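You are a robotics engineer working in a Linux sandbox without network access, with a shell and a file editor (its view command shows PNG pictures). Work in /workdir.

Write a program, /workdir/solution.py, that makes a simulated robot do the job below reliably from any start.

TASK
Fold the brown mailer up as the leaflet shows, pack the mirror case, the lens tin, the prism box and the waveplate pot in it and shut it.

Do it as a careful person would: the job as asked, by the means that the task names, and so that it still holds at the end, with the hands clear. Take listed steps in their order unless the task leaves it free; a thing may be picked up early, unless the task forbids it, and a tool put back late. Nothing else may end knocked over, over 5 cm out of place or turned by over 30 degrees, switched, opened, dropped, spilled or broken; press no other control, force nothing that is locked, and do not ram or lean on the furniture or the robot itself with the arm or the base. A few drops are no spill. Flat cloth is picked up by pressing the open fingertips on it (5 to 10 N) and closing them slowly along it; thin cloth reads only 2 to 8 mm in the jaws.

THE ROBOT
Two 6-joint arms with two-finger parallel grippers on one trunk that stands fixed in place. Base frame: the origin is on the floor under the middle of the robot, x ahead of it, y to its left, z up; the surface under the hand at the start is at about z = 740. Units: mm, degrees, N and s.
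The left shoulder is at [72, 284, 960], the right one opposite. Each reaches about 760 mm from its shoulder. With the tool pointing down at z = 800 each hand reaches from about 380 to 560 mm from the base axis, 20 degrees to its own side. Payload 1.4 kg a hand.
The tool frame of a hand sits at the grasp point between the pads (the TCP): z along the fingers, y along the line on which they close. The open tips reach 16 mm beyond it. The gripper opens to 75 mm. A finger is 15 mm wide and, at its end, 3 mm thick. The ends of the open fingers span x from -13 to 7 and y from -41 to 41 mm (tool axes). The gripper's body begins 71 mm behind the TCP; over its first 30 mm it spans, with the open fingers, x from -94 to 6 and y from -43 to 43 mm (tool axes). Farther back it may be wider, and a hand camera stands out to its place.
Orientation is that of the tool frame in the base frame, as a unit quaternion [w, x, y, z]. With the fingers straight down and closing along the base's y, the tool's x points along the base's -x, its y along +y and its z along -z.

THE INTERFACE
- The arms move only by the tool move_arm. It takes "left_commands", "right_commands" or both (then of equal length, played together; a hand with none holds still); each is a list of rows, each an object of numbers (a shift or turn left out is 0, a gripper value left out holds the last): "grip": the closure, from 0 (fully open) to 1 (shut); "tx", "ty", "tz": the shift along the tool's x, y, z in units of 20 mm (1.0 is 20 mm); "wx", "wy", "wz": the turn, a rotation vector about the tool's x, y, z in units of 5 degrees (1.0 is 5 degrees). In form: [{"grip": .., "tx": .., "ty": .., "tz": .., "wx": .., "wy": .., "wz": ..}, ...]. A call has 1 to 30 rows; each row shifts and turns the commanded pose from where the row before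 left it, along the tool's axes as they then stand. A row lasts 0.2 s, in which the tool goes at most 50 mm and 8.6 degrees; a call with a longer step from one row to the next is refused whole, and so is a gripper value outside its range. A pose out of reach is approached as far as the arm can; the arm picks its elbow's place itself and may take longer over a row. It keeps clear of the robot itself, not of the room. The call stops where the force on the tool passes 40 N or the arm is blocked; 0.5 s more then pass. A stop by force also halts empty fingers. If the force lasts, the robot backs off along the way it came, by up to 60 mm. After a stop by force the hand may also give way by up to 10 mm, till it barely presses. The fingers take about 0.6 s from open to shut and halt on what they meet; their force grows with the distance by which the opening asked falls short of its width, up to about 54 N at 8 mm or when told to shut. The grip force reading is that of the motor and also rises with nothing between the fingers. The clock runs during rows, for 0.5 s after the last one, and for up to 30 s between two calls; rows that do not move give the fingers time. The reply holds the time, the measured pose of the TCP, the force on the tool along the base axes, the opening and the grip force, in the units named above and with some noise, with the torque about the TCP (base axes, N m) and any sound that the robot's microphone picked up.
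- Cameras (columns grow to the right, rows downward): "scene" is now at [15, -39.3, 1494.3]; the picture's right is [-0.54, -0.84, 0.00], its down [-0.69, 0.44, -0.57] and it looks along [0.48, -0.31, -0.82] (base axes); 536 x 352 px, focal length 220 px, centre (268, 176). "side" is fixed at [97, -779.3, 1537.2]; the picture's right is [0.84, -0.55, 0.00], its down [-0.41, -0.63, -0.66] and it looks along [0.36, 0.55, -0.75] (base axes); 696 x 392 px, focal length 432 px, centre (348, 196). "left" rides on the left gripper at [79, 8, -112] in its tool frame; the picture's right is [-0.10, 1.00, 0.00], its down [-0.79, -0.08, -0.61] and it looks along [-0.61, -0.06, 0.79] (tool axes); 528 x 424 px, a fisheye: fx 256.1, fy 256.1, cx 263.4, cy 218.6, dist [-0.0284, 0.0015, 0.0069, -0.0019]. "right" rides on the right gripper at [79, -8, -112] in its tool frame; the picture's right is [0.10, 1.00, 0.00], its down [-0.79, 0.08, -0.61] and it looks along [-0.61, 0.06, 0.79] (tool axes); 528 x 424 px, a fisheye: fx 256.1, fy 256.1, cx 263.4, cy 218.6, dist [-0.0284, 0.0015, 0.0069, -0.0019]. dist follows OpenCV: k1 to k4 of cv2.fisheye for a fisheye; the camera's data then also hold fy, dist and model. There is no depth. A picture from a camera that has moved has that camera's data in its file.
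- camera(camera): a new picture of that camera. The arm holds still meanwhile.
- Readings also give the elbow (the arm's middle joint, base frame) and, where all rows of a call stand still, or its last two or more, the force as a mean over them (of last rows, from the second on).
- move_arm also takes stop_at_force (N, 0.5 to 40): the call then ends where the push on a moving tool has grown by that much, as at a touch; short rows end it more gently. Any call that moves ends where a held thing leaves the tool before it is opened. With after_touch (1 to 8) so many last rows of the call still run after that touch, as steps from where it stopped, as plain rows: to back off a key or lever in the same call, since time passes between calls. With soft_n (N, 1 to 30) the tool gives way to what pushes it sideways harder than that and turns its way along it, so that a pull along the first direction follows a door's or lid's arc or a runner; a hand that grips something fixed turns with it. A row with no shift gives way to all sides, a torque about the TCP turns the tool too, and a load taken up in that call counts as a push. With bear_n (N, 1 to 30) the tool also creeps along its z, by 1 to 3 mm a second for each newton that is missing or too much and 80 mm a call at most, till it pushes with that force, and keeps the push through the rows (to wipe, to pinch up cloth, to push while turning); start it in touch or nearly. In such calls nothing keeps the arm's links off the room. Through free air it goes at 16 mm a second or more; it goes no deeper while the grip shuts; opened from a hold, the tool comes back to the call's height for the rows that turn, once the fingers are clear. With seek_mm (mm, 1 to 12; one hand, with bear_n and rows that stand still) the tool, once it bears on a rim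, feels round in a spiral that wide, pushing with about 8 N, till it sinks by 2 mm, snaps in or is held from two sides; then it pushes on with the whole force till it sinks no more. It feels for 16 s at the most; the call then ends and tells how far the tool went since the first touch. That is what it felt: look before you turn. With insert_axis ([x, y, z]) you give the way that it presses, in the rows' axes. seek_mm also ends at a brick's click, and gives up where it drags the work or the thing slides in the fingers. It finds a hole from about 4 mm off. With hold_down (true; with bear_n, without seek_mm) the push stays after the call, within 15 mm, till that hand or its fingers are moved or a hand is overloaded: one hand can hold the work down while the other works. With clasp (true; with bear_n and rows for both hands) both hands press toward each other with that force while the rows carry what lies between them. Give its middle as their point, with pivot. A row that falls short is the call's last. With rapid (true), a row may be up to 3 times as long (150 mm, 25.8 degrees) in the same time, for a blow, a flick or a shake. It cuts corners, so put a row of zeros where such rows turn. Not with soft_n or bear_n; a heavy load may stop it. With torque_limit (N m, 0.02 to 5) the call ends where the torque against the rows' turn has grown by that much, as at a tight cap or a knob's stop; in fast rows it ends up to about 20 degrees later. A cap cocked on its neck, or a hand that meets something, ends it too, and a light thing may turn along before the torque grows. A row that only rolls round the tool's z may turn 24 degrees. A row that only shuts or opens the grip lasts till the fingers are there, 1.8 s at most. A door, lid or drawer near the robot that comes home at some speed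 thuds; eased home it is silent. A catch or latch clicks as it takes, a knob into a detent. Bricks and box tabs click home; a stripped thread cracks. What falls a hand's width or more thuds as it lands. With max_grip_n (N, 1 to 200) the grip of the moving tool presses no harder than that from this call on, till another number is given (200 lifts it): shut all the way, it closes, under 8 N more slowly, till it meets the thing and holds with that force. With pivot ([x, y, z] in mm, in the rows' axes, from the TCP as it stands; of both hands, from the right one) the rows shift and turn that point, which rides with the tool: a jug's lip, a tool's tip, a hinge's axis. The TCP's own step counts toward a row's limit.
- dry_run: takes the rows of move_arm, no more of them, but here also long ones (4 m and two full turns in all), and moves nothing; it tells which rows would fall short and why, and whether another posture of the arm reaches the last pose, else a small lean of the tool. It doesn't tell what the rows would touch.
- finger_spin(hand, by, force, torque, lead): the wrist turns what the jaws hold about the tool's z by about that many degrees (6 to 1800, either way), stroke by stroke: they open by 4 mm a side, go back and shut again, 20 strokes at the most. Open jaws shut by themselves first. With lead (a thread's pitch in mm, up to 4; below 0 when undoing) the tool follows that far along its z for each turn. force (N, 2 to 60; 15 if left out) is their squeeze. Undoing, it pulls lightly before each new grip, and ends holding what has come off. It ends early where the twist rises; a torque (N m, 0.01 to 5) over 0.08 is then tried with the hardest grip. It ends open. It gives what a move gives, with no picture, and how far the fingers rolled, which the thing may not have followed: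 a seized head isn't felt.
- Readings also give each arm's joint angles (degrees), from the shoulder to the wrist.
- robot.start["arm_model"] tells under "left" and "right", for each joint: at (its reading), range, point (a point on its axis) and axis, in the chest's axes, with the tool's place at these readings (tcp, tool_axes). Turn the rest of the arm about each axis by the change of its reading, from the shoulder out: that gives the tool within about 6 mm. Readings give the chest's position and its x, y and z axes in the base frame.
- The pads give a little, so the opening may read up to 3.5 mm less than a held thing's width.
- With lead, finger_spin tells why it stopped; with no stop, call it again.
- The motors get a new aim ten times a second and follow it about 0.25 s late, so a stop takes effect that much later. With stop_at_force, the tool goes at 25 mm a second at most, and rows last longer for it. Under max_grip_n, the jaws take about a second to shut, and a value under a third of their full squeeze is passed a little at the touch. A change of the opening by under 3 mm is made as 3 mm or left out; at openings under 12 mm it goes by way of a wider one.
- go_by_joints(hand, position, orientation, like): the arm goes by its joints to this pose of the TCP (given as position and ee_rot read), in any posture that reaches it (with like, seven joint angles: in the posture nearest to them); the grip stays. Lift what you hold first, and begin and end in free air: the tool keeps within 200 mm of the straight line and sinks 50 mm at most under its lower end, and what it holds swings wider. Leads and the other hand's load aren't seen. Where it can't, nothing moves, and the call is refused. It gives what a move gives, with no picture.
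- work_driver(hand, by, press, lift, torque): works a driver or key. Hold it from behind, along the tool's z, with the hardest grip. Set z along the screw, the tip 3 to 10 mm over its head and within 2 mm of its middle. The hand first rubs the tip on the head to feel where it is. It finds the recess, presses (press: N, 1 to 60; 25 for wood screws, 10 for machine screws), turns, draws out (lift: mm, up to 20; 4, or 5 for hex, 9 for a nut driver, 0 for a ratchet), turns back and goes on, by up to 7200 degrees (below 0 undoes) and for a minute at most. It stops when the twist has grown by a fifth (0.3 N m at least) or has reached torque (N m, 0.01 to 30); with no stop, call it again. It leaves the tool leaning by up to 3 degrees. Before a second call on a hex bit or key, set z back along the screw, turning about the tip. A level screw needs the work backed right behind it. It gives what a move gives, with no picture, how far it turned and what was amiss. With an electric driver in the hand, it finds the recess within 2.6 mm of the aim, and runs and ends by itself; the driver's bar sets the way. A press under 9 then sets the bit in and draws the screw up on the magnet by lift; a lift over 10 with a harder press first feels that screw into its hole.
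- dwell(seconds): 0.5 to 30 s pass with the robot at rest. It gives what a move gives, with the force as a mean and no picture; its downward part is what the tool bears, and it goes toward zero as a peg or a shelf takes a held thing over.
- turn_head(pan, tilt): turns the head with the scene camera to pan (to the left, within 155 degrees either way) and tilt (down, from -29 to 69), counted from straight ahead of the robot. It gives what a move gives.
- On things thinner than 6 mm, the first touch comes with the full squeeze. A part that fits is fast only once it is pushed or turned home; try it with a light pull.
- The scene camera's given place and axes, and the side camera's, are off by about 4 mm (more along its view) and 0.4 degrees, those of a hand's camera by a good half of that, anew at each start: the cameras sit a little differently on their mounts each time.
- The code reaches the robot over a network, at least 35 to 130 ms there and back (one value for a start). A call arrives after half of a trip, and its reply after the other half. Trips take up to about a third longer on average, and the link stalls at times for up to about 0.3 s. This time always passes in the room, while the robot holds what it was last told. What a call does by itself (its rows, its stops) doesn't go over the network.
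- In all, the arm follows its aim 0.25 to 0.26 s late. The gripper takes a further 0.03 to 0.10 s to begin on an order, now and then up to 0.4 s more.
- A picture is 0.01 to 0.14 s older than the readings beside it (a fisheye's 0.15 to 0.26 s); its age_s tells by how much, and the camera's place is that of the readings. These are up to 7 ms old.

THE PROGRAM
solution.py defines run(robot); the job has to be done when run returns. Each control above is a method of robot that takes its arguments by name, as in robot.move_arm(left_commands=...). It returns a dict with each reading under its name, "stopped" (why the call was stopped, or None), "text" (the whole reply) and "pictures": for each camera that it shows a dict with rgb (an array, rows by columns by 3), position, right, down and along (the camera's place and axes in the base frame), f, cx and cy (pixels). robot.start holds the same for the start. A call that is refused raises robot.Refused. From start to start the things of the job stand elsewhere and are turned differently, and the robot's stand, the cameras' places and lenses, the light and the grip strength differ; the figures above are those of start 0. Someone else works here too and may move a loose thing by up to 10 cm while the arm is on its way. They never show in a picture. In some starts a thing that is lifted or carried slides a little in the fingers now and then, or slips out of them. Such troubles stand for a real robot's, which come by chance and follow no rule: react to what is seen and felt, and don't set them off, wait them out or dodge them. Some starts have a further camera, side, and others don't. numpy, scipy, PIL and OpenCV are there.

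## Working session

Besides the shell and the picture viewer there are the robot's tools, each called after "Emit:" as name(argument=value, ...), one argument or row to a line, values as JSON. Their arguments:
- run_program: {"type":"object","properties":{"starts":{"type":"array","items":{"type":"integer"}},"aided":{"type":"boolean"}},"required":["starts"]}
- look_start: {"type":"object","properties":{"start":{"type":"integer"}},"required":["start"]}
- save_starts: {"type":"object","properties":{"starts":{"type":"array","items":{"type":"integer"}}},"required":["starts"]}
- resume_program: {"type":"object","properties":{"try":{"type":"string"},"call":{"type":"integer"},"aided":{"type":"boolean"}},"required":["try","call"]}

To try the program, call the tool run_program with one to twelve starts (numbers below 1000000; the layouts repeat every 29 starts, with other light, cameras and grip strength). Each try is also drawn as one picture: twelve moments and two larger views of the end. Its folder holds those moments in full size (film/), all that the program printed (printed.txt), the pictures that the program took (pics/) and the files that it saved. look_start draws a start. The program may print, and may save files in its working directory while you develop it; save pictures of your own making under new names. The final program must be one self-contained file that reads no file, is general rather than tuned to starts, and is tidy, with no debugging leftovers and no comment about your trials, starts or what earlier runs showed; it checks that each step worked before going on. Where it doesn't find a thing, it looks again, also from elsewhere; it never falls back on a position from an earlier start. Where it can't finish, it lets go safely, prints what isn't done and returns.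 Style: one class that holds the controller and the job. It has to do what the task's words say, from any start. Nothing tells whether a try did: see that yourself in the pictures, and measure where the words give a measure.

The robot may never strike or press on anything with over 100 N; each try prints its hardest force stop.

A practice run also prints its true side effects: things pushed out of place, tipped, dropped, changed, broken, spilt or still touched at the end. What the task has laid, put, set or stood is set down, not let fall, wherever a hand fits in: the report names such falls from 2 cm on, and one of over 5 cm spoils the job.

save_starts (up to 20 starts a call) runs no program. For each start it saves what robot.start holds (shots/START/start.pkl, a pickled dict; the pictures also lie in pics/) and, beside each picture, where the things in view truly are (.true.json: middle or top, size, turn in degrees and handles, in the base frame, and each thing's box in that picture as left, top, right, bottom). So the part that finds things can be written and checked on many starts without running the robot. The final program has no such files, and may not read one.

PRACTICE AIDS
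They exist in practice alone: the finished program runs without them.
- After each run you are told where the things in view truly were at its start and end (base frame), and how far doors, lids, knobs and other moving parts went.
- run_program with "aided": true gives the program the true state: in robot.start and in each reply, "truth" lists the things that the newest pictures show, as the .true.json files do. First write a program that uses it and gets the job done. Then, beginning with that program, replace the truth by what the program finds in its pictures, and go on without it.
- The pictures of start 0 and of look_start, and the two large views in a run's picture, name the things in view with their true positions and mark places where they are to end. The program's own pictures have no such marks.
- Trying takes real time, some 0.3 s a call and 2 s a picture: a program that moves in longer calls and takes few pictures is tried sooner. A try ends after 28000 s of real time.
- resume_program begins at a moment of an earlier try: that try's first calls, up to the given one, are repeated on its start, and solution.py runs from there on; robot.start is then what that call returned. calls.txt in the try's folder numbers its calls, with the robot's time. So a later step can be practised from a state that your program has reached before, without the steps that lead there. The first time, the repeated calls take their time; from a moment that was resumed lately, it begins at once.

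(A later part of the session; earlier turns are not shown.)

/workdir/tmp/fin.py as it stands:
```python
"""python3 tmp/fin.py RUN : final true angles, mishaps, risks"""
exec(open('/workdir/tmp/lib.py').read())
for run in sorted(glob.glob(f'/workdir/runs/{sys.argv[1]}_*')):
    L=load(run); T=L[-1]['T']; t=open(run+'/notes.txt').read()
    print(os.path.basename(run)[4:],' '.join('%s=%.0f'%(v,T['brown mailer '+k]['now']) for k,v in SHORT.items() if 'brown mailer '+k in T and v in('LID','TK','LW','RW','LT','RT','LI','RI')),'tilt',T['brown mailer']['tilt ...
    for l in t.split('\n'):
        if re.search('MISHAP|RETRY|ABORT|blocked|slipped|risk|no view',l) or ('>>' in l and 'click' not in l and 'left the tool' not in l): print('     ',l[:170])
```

Emit:
run_program(
  starts=[54,55,56,57,58,60,61,62,65,66],
  aided=true,
)

```text
start 54: the program ran to its end; ended at 1037 s after 526 calls; force stops 0; side effects: none; picture: runs/074_start54/film.png
truly, at the start (base frame, mm): brown mailer middle [340.0, 11.0, 741.0], turned -69.0 degrees; mirror case middle [288.0, 370.0, 749.0], turned 77.0 degrees; brown mailer inside top [344.0, 12.0, 743.0], turned -69.0 degrees; lens tin middle [450.0, 324.0, 749.0], turned 115.0 degrees; prism box middle [605.0, -293.0, 749.0], turned 49.0 degrees; waveplate pot middle [495.0, -263.0, 749.0], turned -96.0 degrees; brown mailer left back ear middle [382.0, 171.0, 741.0], turned to 0.0 degrees (shut 90.0, open 0.0); brown mailer right front ear middle [298.0, -150.0, 741.0], turned to -0.0 degrees (shut 90.0, open 0.0); brown mailer left outer wall middle [290.0, 141.0, 741.0], turned to 0.0 degrees (shut 90.0, open 0.0); brown mailer left wall top middle [278.0, 174.0, 741.0], turned to 0.0 degrees (shut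 90.0, open 0.0); brown mailer right outer wall middle [391.0, -120.0, 741.0], turned to 0.0 degrees (shut 90.0, open 0.0); brown mailer left inner wall middle [266.0, 206.0, 741.0], turned to 0.0 degrees (shut 90.0, open 0.0); brown mailer front wall middle [249.0, -24.0, 741.0], turned to 0.0 degrees (shut 90.0, open 0.0); brown mailer right wall top middle [403.0, -153.0, 741.0], turned to 0.0 degrees (shut 90.0, open 0.0); brown mailer left lid wing middle [480.0, 193.0, 741.0], turned to 0.0 degrees (shut 90.0, open 0.0); brown mailer right inner wall middle [415.0, -185.0, 741.0], turned to 0.0 degrees (shut 90.0, open 0.0)
truly, at the end (base frame, mm): brown mailer middle [389.0, 2.0, 741.0], turned -89.0 degrees; mirror case middle [363.0, -31.0, 752.0], turned 0.0 degrees; brown mailer inside top [393.0, 2.0, 743.0], turned -89.0 degrees; prism box middle [420.0, 29.0, 752.0], turned 2.0 degrees; waveplate pot middle [425.0, -23.0, 752.0], turned -101.0 degrees; brown mailer left wall top middle [388.0, 107.0, 804.0], turned to 93.2 degrees (shut 90.0, open 0.0); brown mailer left front ear middle [351.0, 107.0, 772.0], turned to 89.6 degrees (shut 90.0, open 0.0); brown mailer right wall top middle [390.0, -103.0, 804.0], turned to 93.6 degrees (shut 90.0, open 0.0); brown mailer right front ear middle [353.0, -104.0, 772.0], turned to 89.6 degrees (shut 90.0, open 0.0); brown mailer left outer wall middle [388.0, 110.0, 773.0], turned to 89.6 degrees (shut 90.0, open 0.0); brown mailer right outer wall middle [390.0, -107.0, 773.0], turned to 89.6 degrees (shut 90.0, open 0.0); brown mailer left inner wall middle [388.0, 103.0, 773.0], turned to 86.2 degrees (shut 90.0, open 0.0)
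truly, parts that move: brown mailer left back ear turns from 90 (shut) to 0 (open) degrees: 0 at the start, -21 to 146.7 on the way, 89.6 at the end; brown mailer right front ear turns from 90 (shut) to 0 (open) degrees: -0 at the start, -25.8 to 151 on the way, 89.6 at the end; brown mailer left outer wall turns from 90 (shut) to 0 (open) degrees: 0 at the start, 0 to 90.4 on the way, 89.6 at the end; brown mailer left wall top turns from 90 (shut) to 0 (open) degrees: 0 at the start, -1.2 to 98.2 on the way, 93.2 at the end; brown mailer right outer wall turns from 90 (shut) to 0 (open) degrees: 0 at the start, 0 to 90.3 on the way, 89.6 at the end; brown mailer left inner wall turns from 90 (shut) to 0 (open) degrees: 0 at the start, -1.2 to 107.2 on the way, 86.2 at the end; brown mailer front wall turns from 90 (shut) to 0 (open) degrees: 0 at the start, 0 to 145.7 on the way, 89.2 at the end; brown mailer right wall top turns from 90 (shut) to 0 (open) degrees: 0 at the start, -0.1 to 98 on the way, 93.6 at the end
Trying to pack the prism box: the prism box is not in the fingers
DONE 526

start 55: the program ran to its end; ended at 1023 s after 496 calls; force stops 0; side effects: none; picture: runs/074_start55/film.png
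truly, at the start (base frame, mm): brown mailer middle [506.0, 82.0, 741.0], turned 118.0 degrees; mirror case middle [376.0, 374.0, 749.0], turned -70.0 degrees; brown mailer inside top [503.0, 80.0, 743.0], turned 118.0 degrees; lens tin middle [481.0, 453.0, 749.0], turned -53.0 degrees; prism box middle [437.0, -319.0, 749.0], turned 86.0 degrees; waveplate pot middle [306.0, -301.0, 749.0], turned 42.0 degrees; brown mailer tuck flap middle [253.0, -54.0, 741.0], turned to -0.0 degrees (shut 90.0, open 0.0); brown mailer right lid wing middle [277.0, 96.0, 741.0], turned to 0.0 degrees (shut 90.0, open 0.0); brown mailer right back ear middle [358.0, 155.0, 741.0], turned to 0.0 degrees (shut 90.0, open 0.0); brown mailer lid middle [335.0, -10.0, 741.0], turned to 0.0 degrees (shut 90.0, open 0.0); brown mailer left lid wing middle [390.0, -117.0, 741.0], turned to 0.0 degrees (shut 90.0, open 0.0); brown mailer right wall top middle [424.0, 236.0, 741.0], turned to 0.0 degrees (shut 90.0, open 0.0); brown mailer right outer wall middle [440.0, 205.0, 741.0], turned to 0.0 degrees (shut 90.0, open 0.0); brown mailer right inner wall middle [408.0, 266.0, 741.0], turned to 0.0 degrees (shut 90.0, open 0.0); brown mailer back wall middle [420.0, 36.0, 741.0], turned to -0.0 degrees (shut 90.0, open 0.0); brown mailer left back ear middle [485.0, -83.0, 741.0], turned to 0.0 degrees (shut 90.0, open 0.0)
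truly, at the end (base frame, mm): brown mailer middle [382.0, 3.0, 741.0], turned -89.0 degrees; brown mailer inside top [386.0, 3.0, 743.0], turned -89.0 degrees; prism box middle [417.0, 30.0, 752.0], turned -180.0 degrees; waveplate pot middle [419.0, -22.0, 752.0], turned -16.0 degrees; brown mailer left wall top middle [381.0, 109.0, 804.0], turned to 93.5 degrees (shut 90.0, open 0.0); brown mailer left front ear middle [344.0, 108.0, 772.0], turned to 89.6 degrees (shut 90.0, open 0.0); brown mailer right wall top middle [383.0, -102.0, 804.0], turned to 94.7 degrees (shut 90.0, open 0.0); brown mailer left outer wall middle [381.0, 112.0, 773.0], turned to 89.6 degrees (shut 90.0, open 0.0); brown mailer right front ear middle [346.0, -102.0, 772.0], turned to 89.6 degrees (shut 90.0, open 0.0); brown mailer left inner wall middle [381.0, 105.0, 773.0], turned to 85.8 degrees (shut 90.0, open 0.0); brown mailer right outer wall middle [383.0, -105.0, 773.0], turned to 89.6 degrees (shut 90.0, open 0.0); brown mailer left lid wing middle [381.0, 96.0, 779.0], turned to 101.3 degrees (shut 90.0, open 0.0)
truly, parts that move: brown mailer tuck flap turns from 90 (shut) to 0 (open) degrees: -0 at the start, -1.2 to 115.2 on the way, 88.7 at the end; brown mailer right lid wing turns from 90 (shut) to 0 (open) degrees: 0 at the start, -1.2 to 172 on the way, 98.6 at the end; brown mailer right back ear turns from 90 (shut) to 0 (open) degrees: 0 at the start, -24.5 to 147.5 on the way, 89.6 at the end; brown mailer lid turns from 90 (shut) to 0 (open) degrees: 0 at the start, -37.7 to 90.9 on the way, 90.9 at the end; brown mailer left lid wing turns from 90 (shut) to 0 (open) degrees: 0 at the start, -1.2 to 172 on the way, 101.3 at the end; brown mailer right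 wall top turns from 90 (shut) to 0 (open) degrees: 0 at the start, 0 to 98 on the way, 94.7 at the end; brown mailer right outer wall turns from 90 (shut) to 0 (open) degrees: 0 at the start, 0 to 89.8 on the way, 89.6 at the end; brown mailer right inner wall turns from 90 (shut) to 0 (open) degrees: 0 at the start, 0 to 103.7 on the way, 84.7 at the end
DONE 496

start 56: the program ran to its end; ended at 969 s after 468 calls; force stops 0; side effects: none; picture: runs/074_start56/film.png
truly, at the start (base frame, mm): brown mailer middle [431.0, -84.0, 741.0], turned -39.0 degrees; mirror case middle [404.0, 252.0, 749.0], turned 142.0 degrees; brown mailer inside top [434.0, -81.0, 743.0], turned -39.0 degrees; lens tin middle [423.0, 336.0, 749.0], turned -94.0 degrees; prism box middle [482.0, -510.0, 749.0], turned 10.0 degrees; waveplate pot middle [481.0, -423.0, 749.0], turned -95.0 degrees; brown mailer left wall top middle [296.0, 27.0, 741.0], turned to 0.0 degrees (shut 90.0, open 0.0); brown mailer left inner wall middle [270.0, 49.0, 741.0], turned to 0.0 degrees (shut 90.0, open 0.0); brown mailer left back ear middle [389.0, 76.0, 741.0], turned to 0.0 degrees (shut 90.0, open 0.0); brown mailer left outer wall middle [323.0, 5.0, 741.0], turned to 0.0 degrees (shut 90.0, open 0.0); brown mailer front wall middle [369.0, -160.0, 741.0], turned to 0.0 degrees (shut 90.0, open 0.0); brown mailer right front ear middle [474.0, -244.0, 741.0], turned to -0.0 degrees (shut 90.0, open 0.0); brown mailer left lid wing middle [463.0, 144.0, 741.0], turned to 0.0 degrees (shut 90.0, open 0.0); brown mailer left front ear middle [266.0, -73.0, 741.0], turned to -0.0 degrees (shut 90.0, open 0.0); brown mailer back wall middle [494.0, -8.0, 741.0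], turned to -0.0 degrees (shut 90.0, open 0.0); brown mailer right outer wall middle [539.0, -173.0, 741.0], turned to 0.0 degrees (shut 90.0, open 0.0)
truly, at the end (base frame, mm): brown mailer middle [387.0, -1.0, 741.0], turned -91.0 degrees; mirror case middle [361.0, -33.0, 752.0], turned 178.0 degrees; brown mailer inside top [391.0, -1.0, 743.0], turned -91.0 degrees; lens tin middle [358.0, 35.0, 752.0], turned -101.0 degrees; prism box middle [420.0, 25.0, 752.0], turned -1.0 degrees; waveplate pot middle [424.0, -26.0, 752.0], turned -80.0 degrees; brown mailer right wall top middle [385.0, -106.0, 805.0], turned to 82.9 degrees (shut 90.0, open 0.0); brown mailer left wall top middle [388.0, 104.0, 805.0], turned to 81.7 degrees (shut 90.0, open 0.0); brown mailer right front ear middle [348.0, -105.0, 772.0], turned to 89.6 degrees (shut 90.0, open 0.0); brown mailer left front ear middle [351.0, 105.0, 772.0], turned to 89.6 degrees (shut 90.0, open 0.0); brown mailer right outer wall middle [385.0, -109.0, 773.0], turned to 89.6 degrees (shut 90.0, open 0.0); brown mailer left outer wall middle [388.0, 108.0, 773.0], turned to 89.6 degrees (shut 90.0, open 0.0)
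truly, parts that move: brown mailer left wall top turns from 90 (shut) to 0 (open) degrees: 0 at the start, -1.6 to 98.2 on the way, 81.7 at the end; brown mailer left inner wall turns from 90 (shut) to 0 (open) degrees: 0 at the start, -1.5 to 105.9 on the way, 97.6 at the end; brown mailer left back ear turns from 90 (shut) to 0 (open) degrees: 0 at the start, -21.6 to 143.6 on the way, 89.6 at the end; brown mailer left outer wall turns from 90 (shut) to 0 (open) degrees: 0 at the start, 0 to 90.1 on the way, 89.6 at the end; brown mailer front wall turns from 90 (shut) to 0 (open) degrees: 0 at the start, 0 to 143.9 on the way, 89.1 at the end; brown mailer right front ear turns from 90 (shut) to 0 (open) degrees: -0 at the start, -20.8 to 150.1 on the way, 89.6 at the end; brown mailer left lid wing turns from 90 (shut) to 0 (open) degrees: 0 at the start, 0 to 172 on the way, 101.8 at the end; brown mailer left front ear turns from 90 (shut) to 0 (open) degrees: -0 at the start, -20.8 to 152.1 on the way, 89.6 at the end
DONE 468

start 57: the program ran to its end; ended at 1081 s after 534 calls; force stops 0; side effects: none; picture: runs/074_start57/film.png
truly, at the start (base frame, mm): brown mailer middle [432.0, 90.0, 741.0], turned 177.0 degrees; mirror case middle [341.0, 302.0, 749.0], turned -98.0 degrees; brown mailer inside top [432.0, 86.0, 743.0], turned 177.0 degrees; lens tin middle [565.0, 286.0, 749.0], turned -96.0 degrees; prism box middle [264.0, -184.0, 749.0], turned 167.0 degrees; waveplate pot middle [387.0, -358.0, 749.0], turned -106.0 degrees; brown mailer right front ear middle [303.0, 194.0, 741.0], turned to -0.0 degrees (shut 90.0, open 0.0); brown mailer right outer wall middle [292.0, 98.0, 741.0], turned to -0.0 degrees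 (shut 90.0, open 0.0); brown mailer right wall top middle [258.0, 100.0, 741.0], turned to -0.0 degrees (shut 90.0, open 0.0); brown mailer right inner wall middle [223.0, 101.0, 741.0], turned to -0.0 degrees (shut 90.0, open 0.0); brown mailer right lid wing middle [302.0, -99.0, 741.0], turned to 0.0 degrees (shut 90.0, open 0.0); brown mailer right back ear middle [293.0, 1.0, 741.0], turned to 0.0 degrees (shut 90.0, open 0.0); brown mailer front wall middle [437.0, 188.0, 741.0], turned to 0.0 degrees (shut 90.0, open 0.0); brown mailer lid middle [422.0, -104.0, 741.0], turned to 0.0 degrees (shut 90.0, open 0.0); brown mailer back wall middle [427.0, -8.0, 741.0], turned to -0.0 degrees (shut 90.0, open 0.0); brown mailer tuck flap middle [417.0, -196.0, 741.0], turned to -0.0 degrees (shut 90.0, open 0.0)
truly, at the end (base frame, mm): brown mailer middle [384.0, 2.0, 741.0], turned -90.0 degrees; brown mailer inside top [388.0, 2.0, 743.0], turned -90.0 degrees; lens tin middle [356.0, 36.0, 752.0], turned -101.0 degrees; prism box middle [417.0, 30.0, 752.0], turned -179.0 degrees; waveplate pot middle [420.0, -25.0, 752.0], turned -95.0 degrees; brown mailer left wall top middle [383.0, 107.0, 804.0], turned to 93.3 degrees (shut 90.0, open 0.0); brown mailer right wall top middle [385.0, -104.0, 805.0], turned to 81.1 degrees (shut 90.0, open 0.0); brown mailer left front ear middle [346.0, 106.0, 772.0], turned to 89.6 degrees (shut 90.0, open 0.0); brown mailer right front ear middle [348.0, -104.0, 772.0], turned to 89.6 degrees (shut 90.0, open 0.0); brown mailer left outer wall middle [383.0, 110.0, 773.0], turned to 89.6 degrees (shut 90.0, open 0.0); brown mailer right outer wall middle [385.0, -107.0, 773.0], turned to 89.6 degrees (shut 90.0,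 open 0.0); brown mailer left inner wall middle [383.0, 103.0, 773.0], turned to 86.0 degrees (shut 90.0, open 0.0)
truly, parts that move: brown mailer right front ear turns from 90 (shut) to 0 (open) degrees: -0 at the start, -17.9 to 151.7 on the way, 89.6 at the end; brown mailer right outer wall turns from 90 (shut) to 0 (open) degrees: -0 at the start, -0 to 89.9 on the way, 89.6 at the end; brown mailer right wall top turns from 90 (shut) to 0 (open) degrees: -0 at the start, -1.6 to 98.2 on the way, 81.1 at the end; brown mailer right inner wall turns from 90 (shut) to 0 (open) degrees: -0 at the start, -1.5 to 109.3 on the way, 98.2 at the end; brown mailer right lid wing turns from 90 (shut) to 0 (open) degrees: 0 at the start, 0 to 172 on the way, 99.4 at the end; brown mailer right back ear turns from 90 (shut) to 0 (open) degrees: 0 at the start, -22.5 to 147.2 on the way, 89.6 at the end; brown mailer front wall turns from 90 (shut) to 0 (open) degrees: 0 at the start, 0 to 142.8 on the way, 89.2 at the end; brown mailer lid turns from 90 (shut) to 0 (open) degrees: 0 at the start, -37.6 to 90.8 on the way, 90.8 at the end
Trying to pack the lens tin: the lens tin is not in the fingers
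DONE 534

start 58: the program ran to its end; ended at 1028 s after 499 calls; force stops 0; side effects: none; picture: runs/074_start58/film.png
truly, at the start (base frame, mm): brown mailer middle [538.0, -261.0, 741.0], turned 85.0 degrees; mirror case middle [512.0, 135.0, 749.0], turned -21.0 degrees; brown mailer inside top [534.0, -261.0, 743.0], turned 85.0 degrees; lens tin middle [360.0, 123.0, 749.0], turned -129.0 degrees; prism box middle [263.0, -500.0, 749.0], turned 87.0 degrees; waveplate pot middle [402.0, -554.0, 749.0], turned -146.0 degrees; brown mailer left lid wing middle [331.0, -363.0, 741.0], turned to 0.0 degrees (shut 90.0, open 0.0); brown mailer left back ear middle [429.0, -386.0, 741.0], turned to 0.0 degrees (shut 90.0, open 0.0); brown mailer right lid wing middle [354.0, -122.0, 741.0], turned to 0.0 degrees (shut 90.0, open 0.0); brown mailer lid middle [344.0, -243.0, 741.0], turned to 0.0 degrees (shut 90.0, open 0.0); brown mailer back wall middle [440.0, -252.0, 741.0], turned to -0.0 degrees (shut 90.0, open 0.0); brown mailer left outer wall middle [524.0, -401.0, 741.0], turned to 0.0 degrees (shut 90.0, open 0.0); brown mailer left wall top middle [521.0, -435.0, 741.0], turned to 0.0 degrees (shut 90.0, open 0.0); brown mailer left inner wall middle [518.0, -469.0, 741.0], turned to 0.0 degrees (shut 90.0, open 0.0); brown mailer tuck flap middle [252.0, -234.0, 741.0], turned to -0.0 degrees (shut 90.0, open 0.0); brown mailer right back ear middle [454.0, -118.0, 741.0], turned to 0.0 degrees (shut 90.0, open 0.0)
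truly, at the end (base frame, mm): brown mailer middle [384.0, 0.0, 741.0], turned -90.0 degrees; brown mailer inside top [388.0, 0.0, 743.0], turned -90.0 degrees; lens tin middle [354.0, 33.0, 752.0], turned -100.0 degrees; prism box middle [418.0, 26.0, 752.0], turned 180.0 degrees; waveplate pot middle [419.0, -25.0, 752.0], turned -109.0 degrees; brown mailer left wall top middle [383.0, 105.0, 804.0], turned to 93.3 degrees (shut 90.0, open 0.0); brown mailer right wall top middle [384.0, -106.0, 804.0], turned to 94.9 degrees (shut 90.0, open 0.0); brown mailer left front ear middle [346.0, 105.0, 772.0], turned to 89.6 degrees (shut 90.0, open 0.0); brown mailer right front ear middle [347.0, -106.0, 772.0], turned to 89.6 degrees (shut 90.0, open 0.0); brown mailer left outer wall middle [383.0, 108.0, 773.0], turned to 89.6 degrees (shut 90.0, open 0.0); brown mailer right outer wall middle [384.0, -109.0, 773.0], turned to 89.6 degrees (shut 90.0, open 0.0); brown mailer left inner wall middle [383.0, 101.0, 773.0], turned to 86.0 degrees (shut 90.0, open 0.0)
truly, parts that move: brown mailer left lid wing turns from 90 (shut) to 0 (open) degrees: 0 at the start, -0.6 to 172 on the way, 102.5 at the end; brown mailer left back ear turns from 90 (shut) to 0 (open) degrees: 0 at the start, -22.9 to 145.6 on the way, 89.6 at the end; brown mailer right lid wing turns from 90 (shut) to 0 (open) degrees: 0 at the start, -0.7 to 172 on the way, 101.3 at the end; brown mailer lid turns from 90 (shut) to 0 (open) degrees: 0 at the start, -39.6 to 90.8 on the way, 90.8 at the end; brown mailer back wall turns from 90 (shut) to 0 (open) degrees: -0 at the start, -0 to 145.8 on the way, 91.2 at the end; brown mailer left outer wall turns from 90 (shut) to 0 (open) degrees: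 0 at the start, 0 to 90 on the way, 89.6 at the end; brown mailer left wall top turns from 90 (shut) to 0 (open) degrees: 0 at the start, -1.1 to 98 on the way, 93.3 at the end; brown mailer left inner wall turns from 90 (shut) to 0 (open) degrees: 0 at the start, -1.2 to 105.5 on the way, 86 at the end
DONE 499

start 60: the program ran to its end; ended at 1025 s after 508 calls; force stops 0; side effects: none; picture: runs/074_start60/film.png
truly, at the start (base frame, mm): brown mailer middle [284.0, -136.0, 741.0], turned -103.0 degrees; mirror case middle [463.0, 261.0, 749.0], turned 135.0 degrees; brown mailer inside top [288.0, -137.0, 743.0], turned -103.0 degrees; lens tin middle [436.0, 147.0, 749.0], turned -37.0 degrees; prism box middle [272.0, -500.0, 749.0], turned 2.0 degrees; waveplate pot middle [523.0, -392.0, 749.0], turned -74.0 degrees; brown mailer left front ear middle [221.0, 18.0, 741.0], turned to -0.0 degrees (shut 90.0, open 0.0); brown mailer left outer wall middle [316.0, 0.0, 741.0], turned to 0.0 degrees (shut 90.0, open 0.0); brown mailer left wall top middle [325.0, 34.0, 741.0], turned to 0.0 degrees (shut 90.0, open 0.0); brown mailer right back ear middle [347.0, -290.0, 741.0], turned to 0.0 degrees (shut 90.0, open 0.0); brown mailer left inner wall middle [333.0, 67.0, 741.0], turned to 0.0 degrees (shut 90.0, open 0.0); brown mailer right outer wall middle [252.0, -272.0, 741.0], turned to 0.0 degrees (shut 90.0, open 0.0); brown mailer right wall top middle [244.0, -306.0, 741.0], turned to 0.0 degrees (shut 90.0, open 0.0); brown mailer back wall middle [380.0, -159.0, 741.0], turned to -0.0 degrees (shut 90.0, open 0.0); brown mailer right inner wall middle [236.0, -340.0, 741.0], turned to 0.0 degrees (shut 90.0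, open 0.0); brown mailer left back ear middle [409.0, -27.0, 741.0], turned to 0.0 degrees (shut 90.0, open 0.0)
truly, at the end (base frame, mm): brown mailer middle [386.0, 1.0, 741.0], turned -89.0 degrees; mirror case middle [359.0, -32.0, 752.0], turned 180.0 degrees; brown mailer inside top [390.0, 1.0, 743.0], turned -89.0 degrees; prism box middle [419.0, 29.0, 752.0], turned 0.0 degrees; waveplate pot middle [423.0, -23.0, 752.0], turned -61.0 degrees; brown mailer left wall top middle [384.0, 106.0, 804.0], turned to 92.5 degrees (shut 90.0, open 0.0); brown mailer right wall top middle [387.0, -104.0, 804.0], turned to 94.8 degrees (shut 90.0, open 0.0); brown mailer left front ear middle [347.0, 106.0, 772.0], turned to 89.6 degrees (shut 90.0, open 0.0); brown mailer right front ear middle [350.0, -105.0, 772.0], turned to 89.6 degrees (shut 90.0, open 0.0); brown mailer left outer wall middle [384.0, 110.0, 773.0], turned to 89.6 degrees (shut 90.0, open 0.0); brown mailer right outer wall middle [387.0, -108.0, 773.0], turned to 89.6 degrees (shut 90.0, open 0.0)
truly, parts that move: brown mailer left front ear turns from 90 (shut) to 0 (open) degrees: -0 at the start, -18.1 to 154.5 on the way, 89.6 at the end; brown mailer left outer wall turns from 90 (shut) to 0 (open) degrees: 0 at the start, 0 to 90.3 on the way, 89.6 at the end; brown mailer left wall top turns from 90 (shut) to 0 (open) degrees: 0 at the start, -0.7 to 97.8 on the way, 92.5 at the end; brown mailer right back ear turns from 90 (shut) to 0 (open) degrees: 0 at the start, -23.6 to 147.8 on the way, 89.6 at the end; brown mailer left inner wall turns from 90 (shut) to 0 (open) degrees: 0 at the start, -0.1 to 110.2 on the way, 86.8 at the end; brown mailer right outer wall turns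 from 90 (shut) to 0 (open) degrees: 0 at the start, 0 to 89.9 on the way, 89.6 at the end; brown mailer right wall top turns from 90 (shut) to 0 (open) degrees: 0 at the start, -1 to 98.2 on the way, 94.8 at the end; brown mailer back wall turns from 90 (shut) to 0 (open) degrees: -0 at the start, -0 to 146.1 on the way, 91.2 at the end
DONE 508

start 61: the program ran to its end; ended at 1128 s after 513 calls; force stops 0; side effects: none; picture: runs/074_start61/film.png
truly, at the start (base frame, mm): brown mailer middle [418.0, -189.0, 741.0], turned -72.0 degrees; mirror case middle [323.0, 125.0, 749.0], turned 155.0 degrees; brown mailer inside top [421.0, -188.0, 743.0], turned -72.0 degrees; lens tin middle [499.0, 149.0, 749.0], turned 101.0 degrees; prism box middle [352.0, -511.0, 749.0], turned -78.0 degrees; waveplate pot middle [661.0, -354.0, 749.0], turned 134.0 degrees; brown mailer left inner wall middle [354.0, 10.0, 741.0], turned to 0.0 degrees (shut 90.0, open 0.0); brown mailer left wall top middle [365.0, -22.0, 741.0], turned to 0.0 degrees (shut 90.0, open 0.0); brown mailer left front ear middle [284.0, -90.0, 741.0], turned to -0.0 degrees (shut 90.0, open 0.0); brown mailer left outer wall middle [375.0, -56.0, 741.0], turned to 0.0 degrees (shut 90.0, open 0.0); brown mailer left back ear middle [469.0, -31.0, 741.0], turned to 0.0 degrees (shut 90.0, open 0.0); brown mailer front wall middle [324.0, -219.0, 741.0], turned to 0.0 degrees (shut 90.0, open 0.0); brown mailer right front ear middle [366.0, -347.0, 741.0], turned to -0.0 degrees (shut 90.0, open 0.0); brown mailer right outer wall middle [460.0, -322.0, 741.0], turned to 0.0 degrees (shut 90.0, open 0.0); brown mailer right wall top middle [471.0, -356.0, 741.0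], turned to 0.0 degrees (shut 90.0, open 0.0); brown mailer left lid wing middle [568.0, -15.0, 741.0], turned to 0.0 degrees (shut 90.0, open 0.0)
truly, at the end (base frame, mm): brown mailer middle [378.0, -1.0, 741.0], turned -89.0 degrees; mirror case middle [354.0, -34.0, 752.0], turned 179.0 degrees; brown mailer inside top [382.0, -1.0, 743.0], turned -89.0 degrees; lens tin middle [350.0, 31.0, 752.0], turned 121.0 degrees; prism box middle [409.0, 26.0, 752.0], turned 1.0 degrees; waveplate pot middle [414.0, -26.0, 752.0], turned 140.0 degrees; brown mailer left wall top middle [377.0, 105.0, 804.0], turned to 94.0 degrees (shut 90.0, open 0.0); brown mailer right wall top middle [380.0, -106.0, 805.0], turned to 90.2 degrees (shut 90.0, open 0.0); brown mailer left front ear middle [340.0, 104.0, 772.0], turned to 89.6 degrees (shut 90.0, open 0.0); brown mailer right front ear middle [343.0, -106.0, 772.0], turned to 89.6 degrees (shut 90.0, open 0.0); brown mailer left outer wall middle [377.0, 108.0, 773.0], turned to 89.6 degrees (shut 90.0, open 0.0); brown mailer right outer wall middle [380.0, -109.0, 773.0], turned to 89.6 degrees (shut 90.0, open 0.0); brown mailer left inner wall middle [377.0, 101.0, 773.0], turned to 85.3 degrees (shut 90.0, open 0.0)
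truly, parts that move: brown mailer left inner wall turns from 90 (shut) to 0 (open) degrees: 0 at the start, -1.6 to 109.8 on the way, 85.3 at the end; brown mailer left wall top turns from 90 (shut) to 0 (open) degrees: 0 at the start, -1.6 to 98.2 on the way, 94 at the end; brown mailer left front ear turns from 90 (shut) to 0 (open) degrees: -0 at the start, -20.5 to 151.7 on the way, 89.6 at the end; brown mailer left outer wall turns from 90 (shut) to 0 (open) degrees: 0 at the start, 0 to 90 on the way, 89.6 at the end; brown mailer left back ear turns from 90 (shut) to 0 (open) degrees: 0 at the start, -17.3 to 146 on the way, 89.6 at the end; brown mailer front wall turns from 90 (shut) to 0 (open) degrees: 0 at the start, -0.1 to 143.8 on the way, 89.2 at the end; brown mailer right front ear turns from 90 (shut) to 0 (open) degrees: -0 at the start, -20.5 to 152.8 on the way, 89.6 at the end; brown mailer right outer wall turns from 90 (shut) to 0 (open) degrees: 0 at the start, 0 to 90.4 on the way, 89.6 at the end
DONE 513

start 62: the program ran to its end; ended at 1140 s after 553 calls; force stops 0; side effects: none; picture: runs/074_start62/film.png
truly, at the start (base frame, mm): brown mailer middle [354.0, -49.0, 741.0], turned -111.0 degrees; mirror case middle [290.0, 457.0, 749.0], turned 21.0 degrees; brown mailer inside top [357.0, -50.0, 743.0], turned -111.0 degrees; lens tin middle [594.0, 343.0, 749.0], turned 16.0 degrees; prism box middle [282.0, -377.0, 749.0], turned -80.0 degrees; waveplate pot middle [400.0, -373.0, 749.0], turned -71.0 degrees; brown mailer right outer wall middle [303.0, -179.0, 741.0], turned to 0.0 degrees (shut 90.0, open 0.0); brown mailer right wall top middle [290.0, -212.0, 741.0], turned to 0.0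 degrees (shut 90.0, open 0.0); brown mailer right front ear middle [215.0, -139.0, 741.0], turned to -0.0 degrees (shut 90.0, open 0.0); brown mailer right back ear middle [395.0, -209.0, 741.0], turned to 0.0 degrees (shut 90.0, open 0.0); brown mailer right inner wall middle [278.0, -244.0, 741.0], turned to 0.0 degrees (shut 90.0, open 0.0); brown mailer front wall middle [263.0, -13.0, 741.0], turned to 0.0 degrees (shut 90.0, open 0.0); brown mailer back wall middle [445.0, -84.0, 741.0], turned to -0.0 degrees (shut 90.0, open 0.0); brown mailer right lid wing middle [493.0, -232.0, 741.0], turned to 0.0 degrees (shut 90.0, open 0.0); brown mailer lid middle [535.0, -119.0, 741.0], turned to 0.0 degrees (shut 90.0, open 0.0); brown mailer left outer wall middle [405.0, 82.0, 741.0], turned to 0.0 degrees (shut 90.0, open 0.0)
truly, at the end (base frame, mm): brown mailer middle [382.0, 1.0, 741.0], turned -89.0 degrees; mirror case middle [357.0, -33.0, 752.0], turned 0.0 degrees; brown mailer inside top [386.0, 1.0, 743.0], turned -89.0 degrees; prism box middle [414.0, 28.0, 752.0], turned 0.0 degrees; waveplate pot middle [419.0, -24.0, 752.0], turned -57.0 degrees; brown mailer left wall top middle [380.0, 106.0, 804.0], turned to 90.5 degrees (shut 90.0, open 0.0); brown mailer right wall top middle [383.0, -104.0, 804.0], turned to 93.7 degrees (shut 90.0, open 0.0); brown mailer left front ear middle [343.0, 105.0, 772.0], turned to 89.6 degrees (shut 90.0, open 0.0); brown mailer right front ear middle [346.0, -105.0, 772.0], turned to 89.6 degrees (shut 90.0, open 0.0); brown mailer left outer wall middle [380.0, 109.0, 773.0], turned to 89.6 degrees (shut 90.0, open 0.0); brown mailer right outer wall middle [383.0, -108.0, 773.0], turned to 89.6 degrees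 (shut 90.0, open 0.0); brown mailer left inner wall middle [380.0, 102.0, 773.0], turned to 88.8 degrees (shut 90.0, open 0.0)
truly, parts that move: brown mailer right outer wall turns from 90 (shut) to 0 (open) degrees: 0 at the start, 0 to 90 on the way, 89.6 at the end; brown mailer right wall top turns from 90 (shut) to 0 (open) degrees: 0 at the start, -1.2 to 98.1 on the way, 93.7 at the end; brown mailer right front ear turns from 90 (shut) to 0 (open) degrees: -0 at the start, -21.9 to 152.9 on the way, 89.6 at the end; brown mailer right back ear turns from 90 (shut) to 0 (open) degrees: 0 at the start, -24.3 to 145.5 on the way, 89.6 at the end; brown mailer right inner wall turns from 90 (shut) to 0 (open) degrees: 0 at the start, -1.2 to 109.9 on the way, 85.7 at the end; brown mailer front wall turns from 90 (shut) to 0 (open) degrees: 0 at the start, -0.1 to 144.3 on the way, 89.2 at the end; brown mailer back wall turns from 90 (shut) to 0 (open) degrees: -0 at the start, -0.1 to 146.3 on the way, 91.2 at the end; brown mailer right lid wing turns from 90 (shut) to 0 (open) degrees: 0 at the start, 0 to 172 on the way, 98 at the end
Trying to pack the prism box: stopped in row 6 (right hand): the held thing left the tool; the commanded pose is now the measured one
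Trying to pack the mirror case: stopped in row 13 (left hand): the held thing left the tool; the commanded pose is now the measured one
DONE 553

start 65: the program ran to its end; ended at 1035 s after 506 calls; force stops 0; side effects: none; picture: runs/074_start65/film.png
truly, at the start (base frame, mm): brown mailer middle [325.0, -87.0, 741.0], turned -95.0 degrees; mirror case middle [441.0, 304.0, 749.0], turned -98.0 degrees; brown mailer inside top [329.0, -87.0, 743.0], turned -95.0 degrees; lens tin middle [351.0, 282.0, 749.0], turned -175.0 degrees; prism box middle [318.0, -484.0, 749.0], turned 102.0 degrees; waveplate pot middle [517.0, -318.0, 749.0], turned -139.0 degrees; brown mailer left front ear middle [240.0, 55.0, 741.0], turned to -0.0 degrees (shut 90.0, open 0.0); brown mailer right wall top middle [310.0, -261.0, 741.0], turned to 0.0 degrees (shut 90.0, open 0.0); brown mailer right inner wall middle [307.0, -295.0, 741.0], turned to 0.0 degrees (shut 90.0, open 0.0); brown mailer right back ear middle [410.0, -230.0, 741.0], turned to 0.0 degrees (shut 90.0, open 0.0); brown mailer right outer wall middle [313.0, -227.0, 741.0], turned to 0.0 degrees (shut 90.0, open 0.0); brown mailer left outer wall middle [337.0, 52.0, 741.0], turned to 0.0 degrees (shut 90.0, open 0.0); brown mailer left wall top middle [340.0, 87.0, 741.0], turned to 0.0 degrees (shut 90.0, open 0.0); brown mailer left inner wall middle [342.0, 121.0, 741.0], turned to 0.0 degrees (shut 90.0, open 0.0); brown mailer front wall middle [227.0, -79.0, 741.0], turned to 0.0 degrees (shut 90.0, open 0.0); brown mailer right lid wing middle [510.0, -224.0, 741.0], turned to 0.0 degrees (shut 90.0, open 0.0)
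truly, at the end (base frame, mm): brown mailer middle [383.0, -2.0, 742.0], turned -89.0 degrees; mirror case middle [355.0, -36.0, 752.0], turned -90.0 degrees; brown mailer inside top [387.0, -2.0, 743.0], turned -89.0 degrees; lens tin middle [353.0, 31.0, 752.0], turned -169.0 degrees; waveplate pot middle [420.0, -26.0, 752.0], turned -136.0 degrees; brown mailer left wall top middle [381.0, 104.0, 804.0], turned to 92.9 degrees (shut 90.0, open 0.0); brown mailer right wall top middle [384.0, -107.0, 804.0], turned to 94.9 degrees (shut 90.0, open 0.0); brown mailer right front ear middle [347.0, -107.0, 772.0], turned to 89.6 degrees (shut 90.0, open 0.0); brown mailer left front ear middle [344.0, 103.0, 772.0], turned to 89.6 degrees (shut 90.0, open 0.0); brown mailer left outer wall middle [381.0, 107.0, 773.0], turned to 89.6 degrees (shut 90.0, open 0.0); brown mailer right outer wall middle [384.0, -110.0, 773.0], turned to 89.6 degrees (shut 90.0, open 0.0); brown mailer left inner wall middle [381.0, 100.0, 773.0], turned to 86.5 degrees (shut 90.0, open 0.0); brown mailer right inner wall middle [384.0, -103.0, 773.0], turned to 85.4 degrees (shut 90.0, open 0.0)
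truly, parts that move: brown mailer left front ear turns from 90 (shut) to 0 (open) degrees: -0 at the start, -27.7 to 154.8 on the way, 89.6 at the end; brown mailer right wall top turns from 90 (shut) to 0 (open) degrees: 0 at the start, -1.2 to 98.1 on the way, 94.9 at the end; brown mailer right inner wall turns from 90 (shut) to 0 (open) degrees: 0 at the start, -1.2 to 111.2 on the way, 85.4 at the end; brown mailer right back ear turns from 90 (shut) to 0 (open) degrees: 0 at the start, -23 to 146.9 on the way, 89.6 at the end; brown mailer right outer wall turns from 90 (shut) to 0 (open) degrees: 0 at the start, 0 to 90 on the way, 89.6 at the end; brown mailer left outer wall turns from 90 (shut) to 0 (open) degrees: 0 at the start, 0 to 90.4 on the way, 89.6 at the end; brown mailer left wall top turns from 90 (shut) to 0 (open) degrees: 0 at the start, -0.1 to 98 on the way, 92.9 at the end; brown mailer left inner wall turns from 90 (shut) to 0 (open) degrees: 0 at the start, 0 to 109.1 on the way, 86.5 at the end
DONE 506

start 66: the program ran to its end; ended at 1150 s after 552 calls; force stops 0; side effects: none; picture: runs/074_start66/film.png
truly, at the start (base frame, mm): brown mailer middle [291.0, -105.0, 741.0], turned -57.0 degrees; mirror case middle [245.0, 230.0, 749.0], turned -118.0 degrees; brown mailer inside top [294.0, -103.0, 743.0], turned -57.0 degrees; lens tin middle [394.0, 190.0, 749.0], turned 110.0 degrees; prism box middle [192.0, -333.0, 749.0], turned -9.0 degrees; waveplate pot middle [306.0, -447.0, 749.0], turned 104.0 degrees; brown mailer left back ear middle [299.0, 61.0, 741.0], turned to 0.0 degrees (shut 90.0, open 0.0); brown mailer left outer wall middle [215.0, 13.0, 741.0], turned to 0.0 degrees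 (shut 90.0, open 0.0); brown mailer left wall top middle [196.0, 42.0, 741.0], turned to 0.0 degrees (shut 90.0, open 0.0); brown mailer back wall middle [373.0, -52.0, 741.0], turned to -0.0 degrees (shut 90.0, open 0.0); brown mailer left inner wall middle [177.0, 71.0, 741.0], turned to 0.0 degrees (shut 90.0, open 0.0); brown mailer right front ear middle [282.0, -271.0, 741.0], turned to -0.0 degrees (shut 90.0, open 0.0); brown mailer left lid wing middle [390.0, 103.0, 741.0], turned to 0.0 degrees (shut 90.0, open 0.0); brown mailer left front ear middle [136.0, -44.0, 741.0], turned to -0.0 degrees (shut 90.0, open 0.0); brown mailer right outer wall middle [366.0, -223.0, 741.0], turned to 0.0 degrees (shut 90.0, open 0.0); brown mailer right wall top middle [385.0, -252.0, 741.0], turned to 0.0 degrees (shut 90.0, open 0.0)
truly, at the end (base frame, mm): brown mailer middle [385.0, -1.0, 741.0], turned -90.0 degrees; mirror case middle [360.0, -36.0, 752.0], turned 179.0 degrees; brown mailer inside top [389.0, -1.0, 743.0], turned -90.0 degrees; lens tin middle [357.0, 30.0, 752.0], turned 127.0 degrees; waveplate pot middle [423.0, -26.0, 752.0], turned 166.0 degrees; brown mailer right wall top middle [386.0, -107.0, 804.0], turned to 94.1 degrees (shut 90.0, open 0.0); brown mailer left wall top middle [385.0, 104.0, 805.0], turned to 89.3 degrees (shut 90.0, open 0.0); brown mailer right front ear middle [349.0, -107.0, 772.0], turned to 89.6 degrees (shut 90.0, open 0.0); brown mailer left front ear middle [348.0, 104.0, 772.0], turned to 89.6 degrees (shut 90.0, open 0.0); brown mailer right outer wall middle [386.0, -110.0, 773.0], turned to 89.6 degrees (shut 90.0, open 0.0); brown mailer left outer wall middle [385.0, 107.0, 773.0], turned to 89.6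 degrees (shut 90.0, open 0.0)
truly, parts that move: brown mailer left back ear turns from 90 (shut) to 0 (open) degrees: 0 at the start, -23.6 to 147.1 on the way, 89.6 at the end; brown mailer left outer wall turns from 90 (shut) to 0 (open) degrees: 0 at the start, 0 to 89.9 on the way, 89.6 at the end; brown mailer left wall top turns from 90 (shut) to 0 (open) degrees: 0 at the start, -1.1 to 98.2 on the way, 89.3 at the end; brown mailer back wall turns from 90 (shut) to 0 (open) degrees: -0 at the start, -0 to 146.1 on the way, 91.2 at the end; brown mailer left inner wall turns from 90 (shut) to 0 (open) degrees: 0 at the start, -1.1 to 108.9 on the way, 90.1 at the end; brown mailer right front ear turns from 90 (shut) to 0 (open) degrees: -0 at the start, -20.1 to 150.4 on the way, 89.6 at the end; brown mailer left lid wing turns from 90 (shut) to 0 (open) degrees: 0 at the start, 0 to 172 on the way, 102.6 at the end; brown mailer left front ear turns from 90 (shut) to 0 (open) degrees: -0 at the start, -20.1 to 151.4 on the way, 89.6 at the end
DONE 552
```

```bash
cd /workdir && python3 tmp/fin.py 074; wc -l src/*.py; cat mk.sh; ls
```

```text
start54 LID=91 TK=89 LT=93 LI=86 RT=94 RI=86 LW=102 RW=99 tilt 0
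      MISHAP pack the prism box: the prism box is not in the fingers #354 d=-1,1,0
      RETRY pack the prism box #377
start55 LID=91 TK=89 LT=94 LI=86 RT=95 RI=85 LW=101 RW=99 tilt 0
       ! swing right risk 3.7 ends [58 -2]
       ! swing right risk 1.7 ends [-2 140]
start56 LID=91 TK=89 LT=82 LI=98 RT=83 RI=96 LW=102 RW=99 tilt 0
start57 LID=91 TK=89 LT=93 LI=86 RT=81 RI=98 LW=100 RW=99 tilt 0
      MISHAP pack the lens tin: the lens tin is not in the fingers #449 d=-0,-0,-0
      RETRY pack the lens tin #472
start58 LID=91 TK=89 LT=93 LI=86 RT=95 RI=85 LW=102 RW=101 tilt 0
       ! swing left risk 1.4 ends [58 3]
       ! swing left risk 0.6 ends [3 145]
start60 LID=91 TK=89 LT=92 LI=87 RT=95 RI=85 LW=102 RW=102 tilt 0
      slipped #146 d=-0,-0,0 tilt 4 BW=4 | l [-23 -35 111] e[12 47 4] F[0 0 0] w30.0
start61 LID=91 TK=89 LT=94 LI=85 RT=90 RI=89 LW=101 RW=100 tilt 0
      RETRY stand the front wall up #172
       ! swing left risk 3.9 ends [-13 9]
start62 LID=91 TK=89 LT=90 LI=89 RT=94 RI=86 LW=101 RW=98 tilt 0
      MISHAP pack the prism box: stopped in row 6 (right hand): the held thing left the tool; the commanded pose is now the measured one #344 d=-0,0,1
      RETRY pack the prism box #367
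      MISHAP pack the mirror case: stopped in row 13 (left hand): the held thing left the tool; the commanded pose is now the measured one #438 d=0,0,1
      RETRY pack the mirror case #461
start65 LID=91 TK=89 LT=93 LI=86 RT=95 RI=85 LW=102 RW=101 tilt 0
start66 LID=91 TK=89 LT=89 LI=90 RT=94 RI=85 LW=103 RW=100 tilt 0
      slipped #194 d=-0,0,0 tilt 3 BW=3 | r [-25 -39 109] e[10 43 2] F[-1 -1 0] w29.4
   314 src/a_head.py
   422 src/b_arm.py
   407 src/c_fold.py
   153 src/d_see.py
   302 src/e_things.py
   234 src/f_job.py
  1832 total
#!/bin/bash
cd /workdir; cat src/[a-y]_*.py dev/devx.py "$@" > solution.py; python3 -m py_compile solution.py; date
__pycache__
dev
mk.sh
old
pics
res.sh
runs
shots
solution.py
src
start0
state
tmp
```

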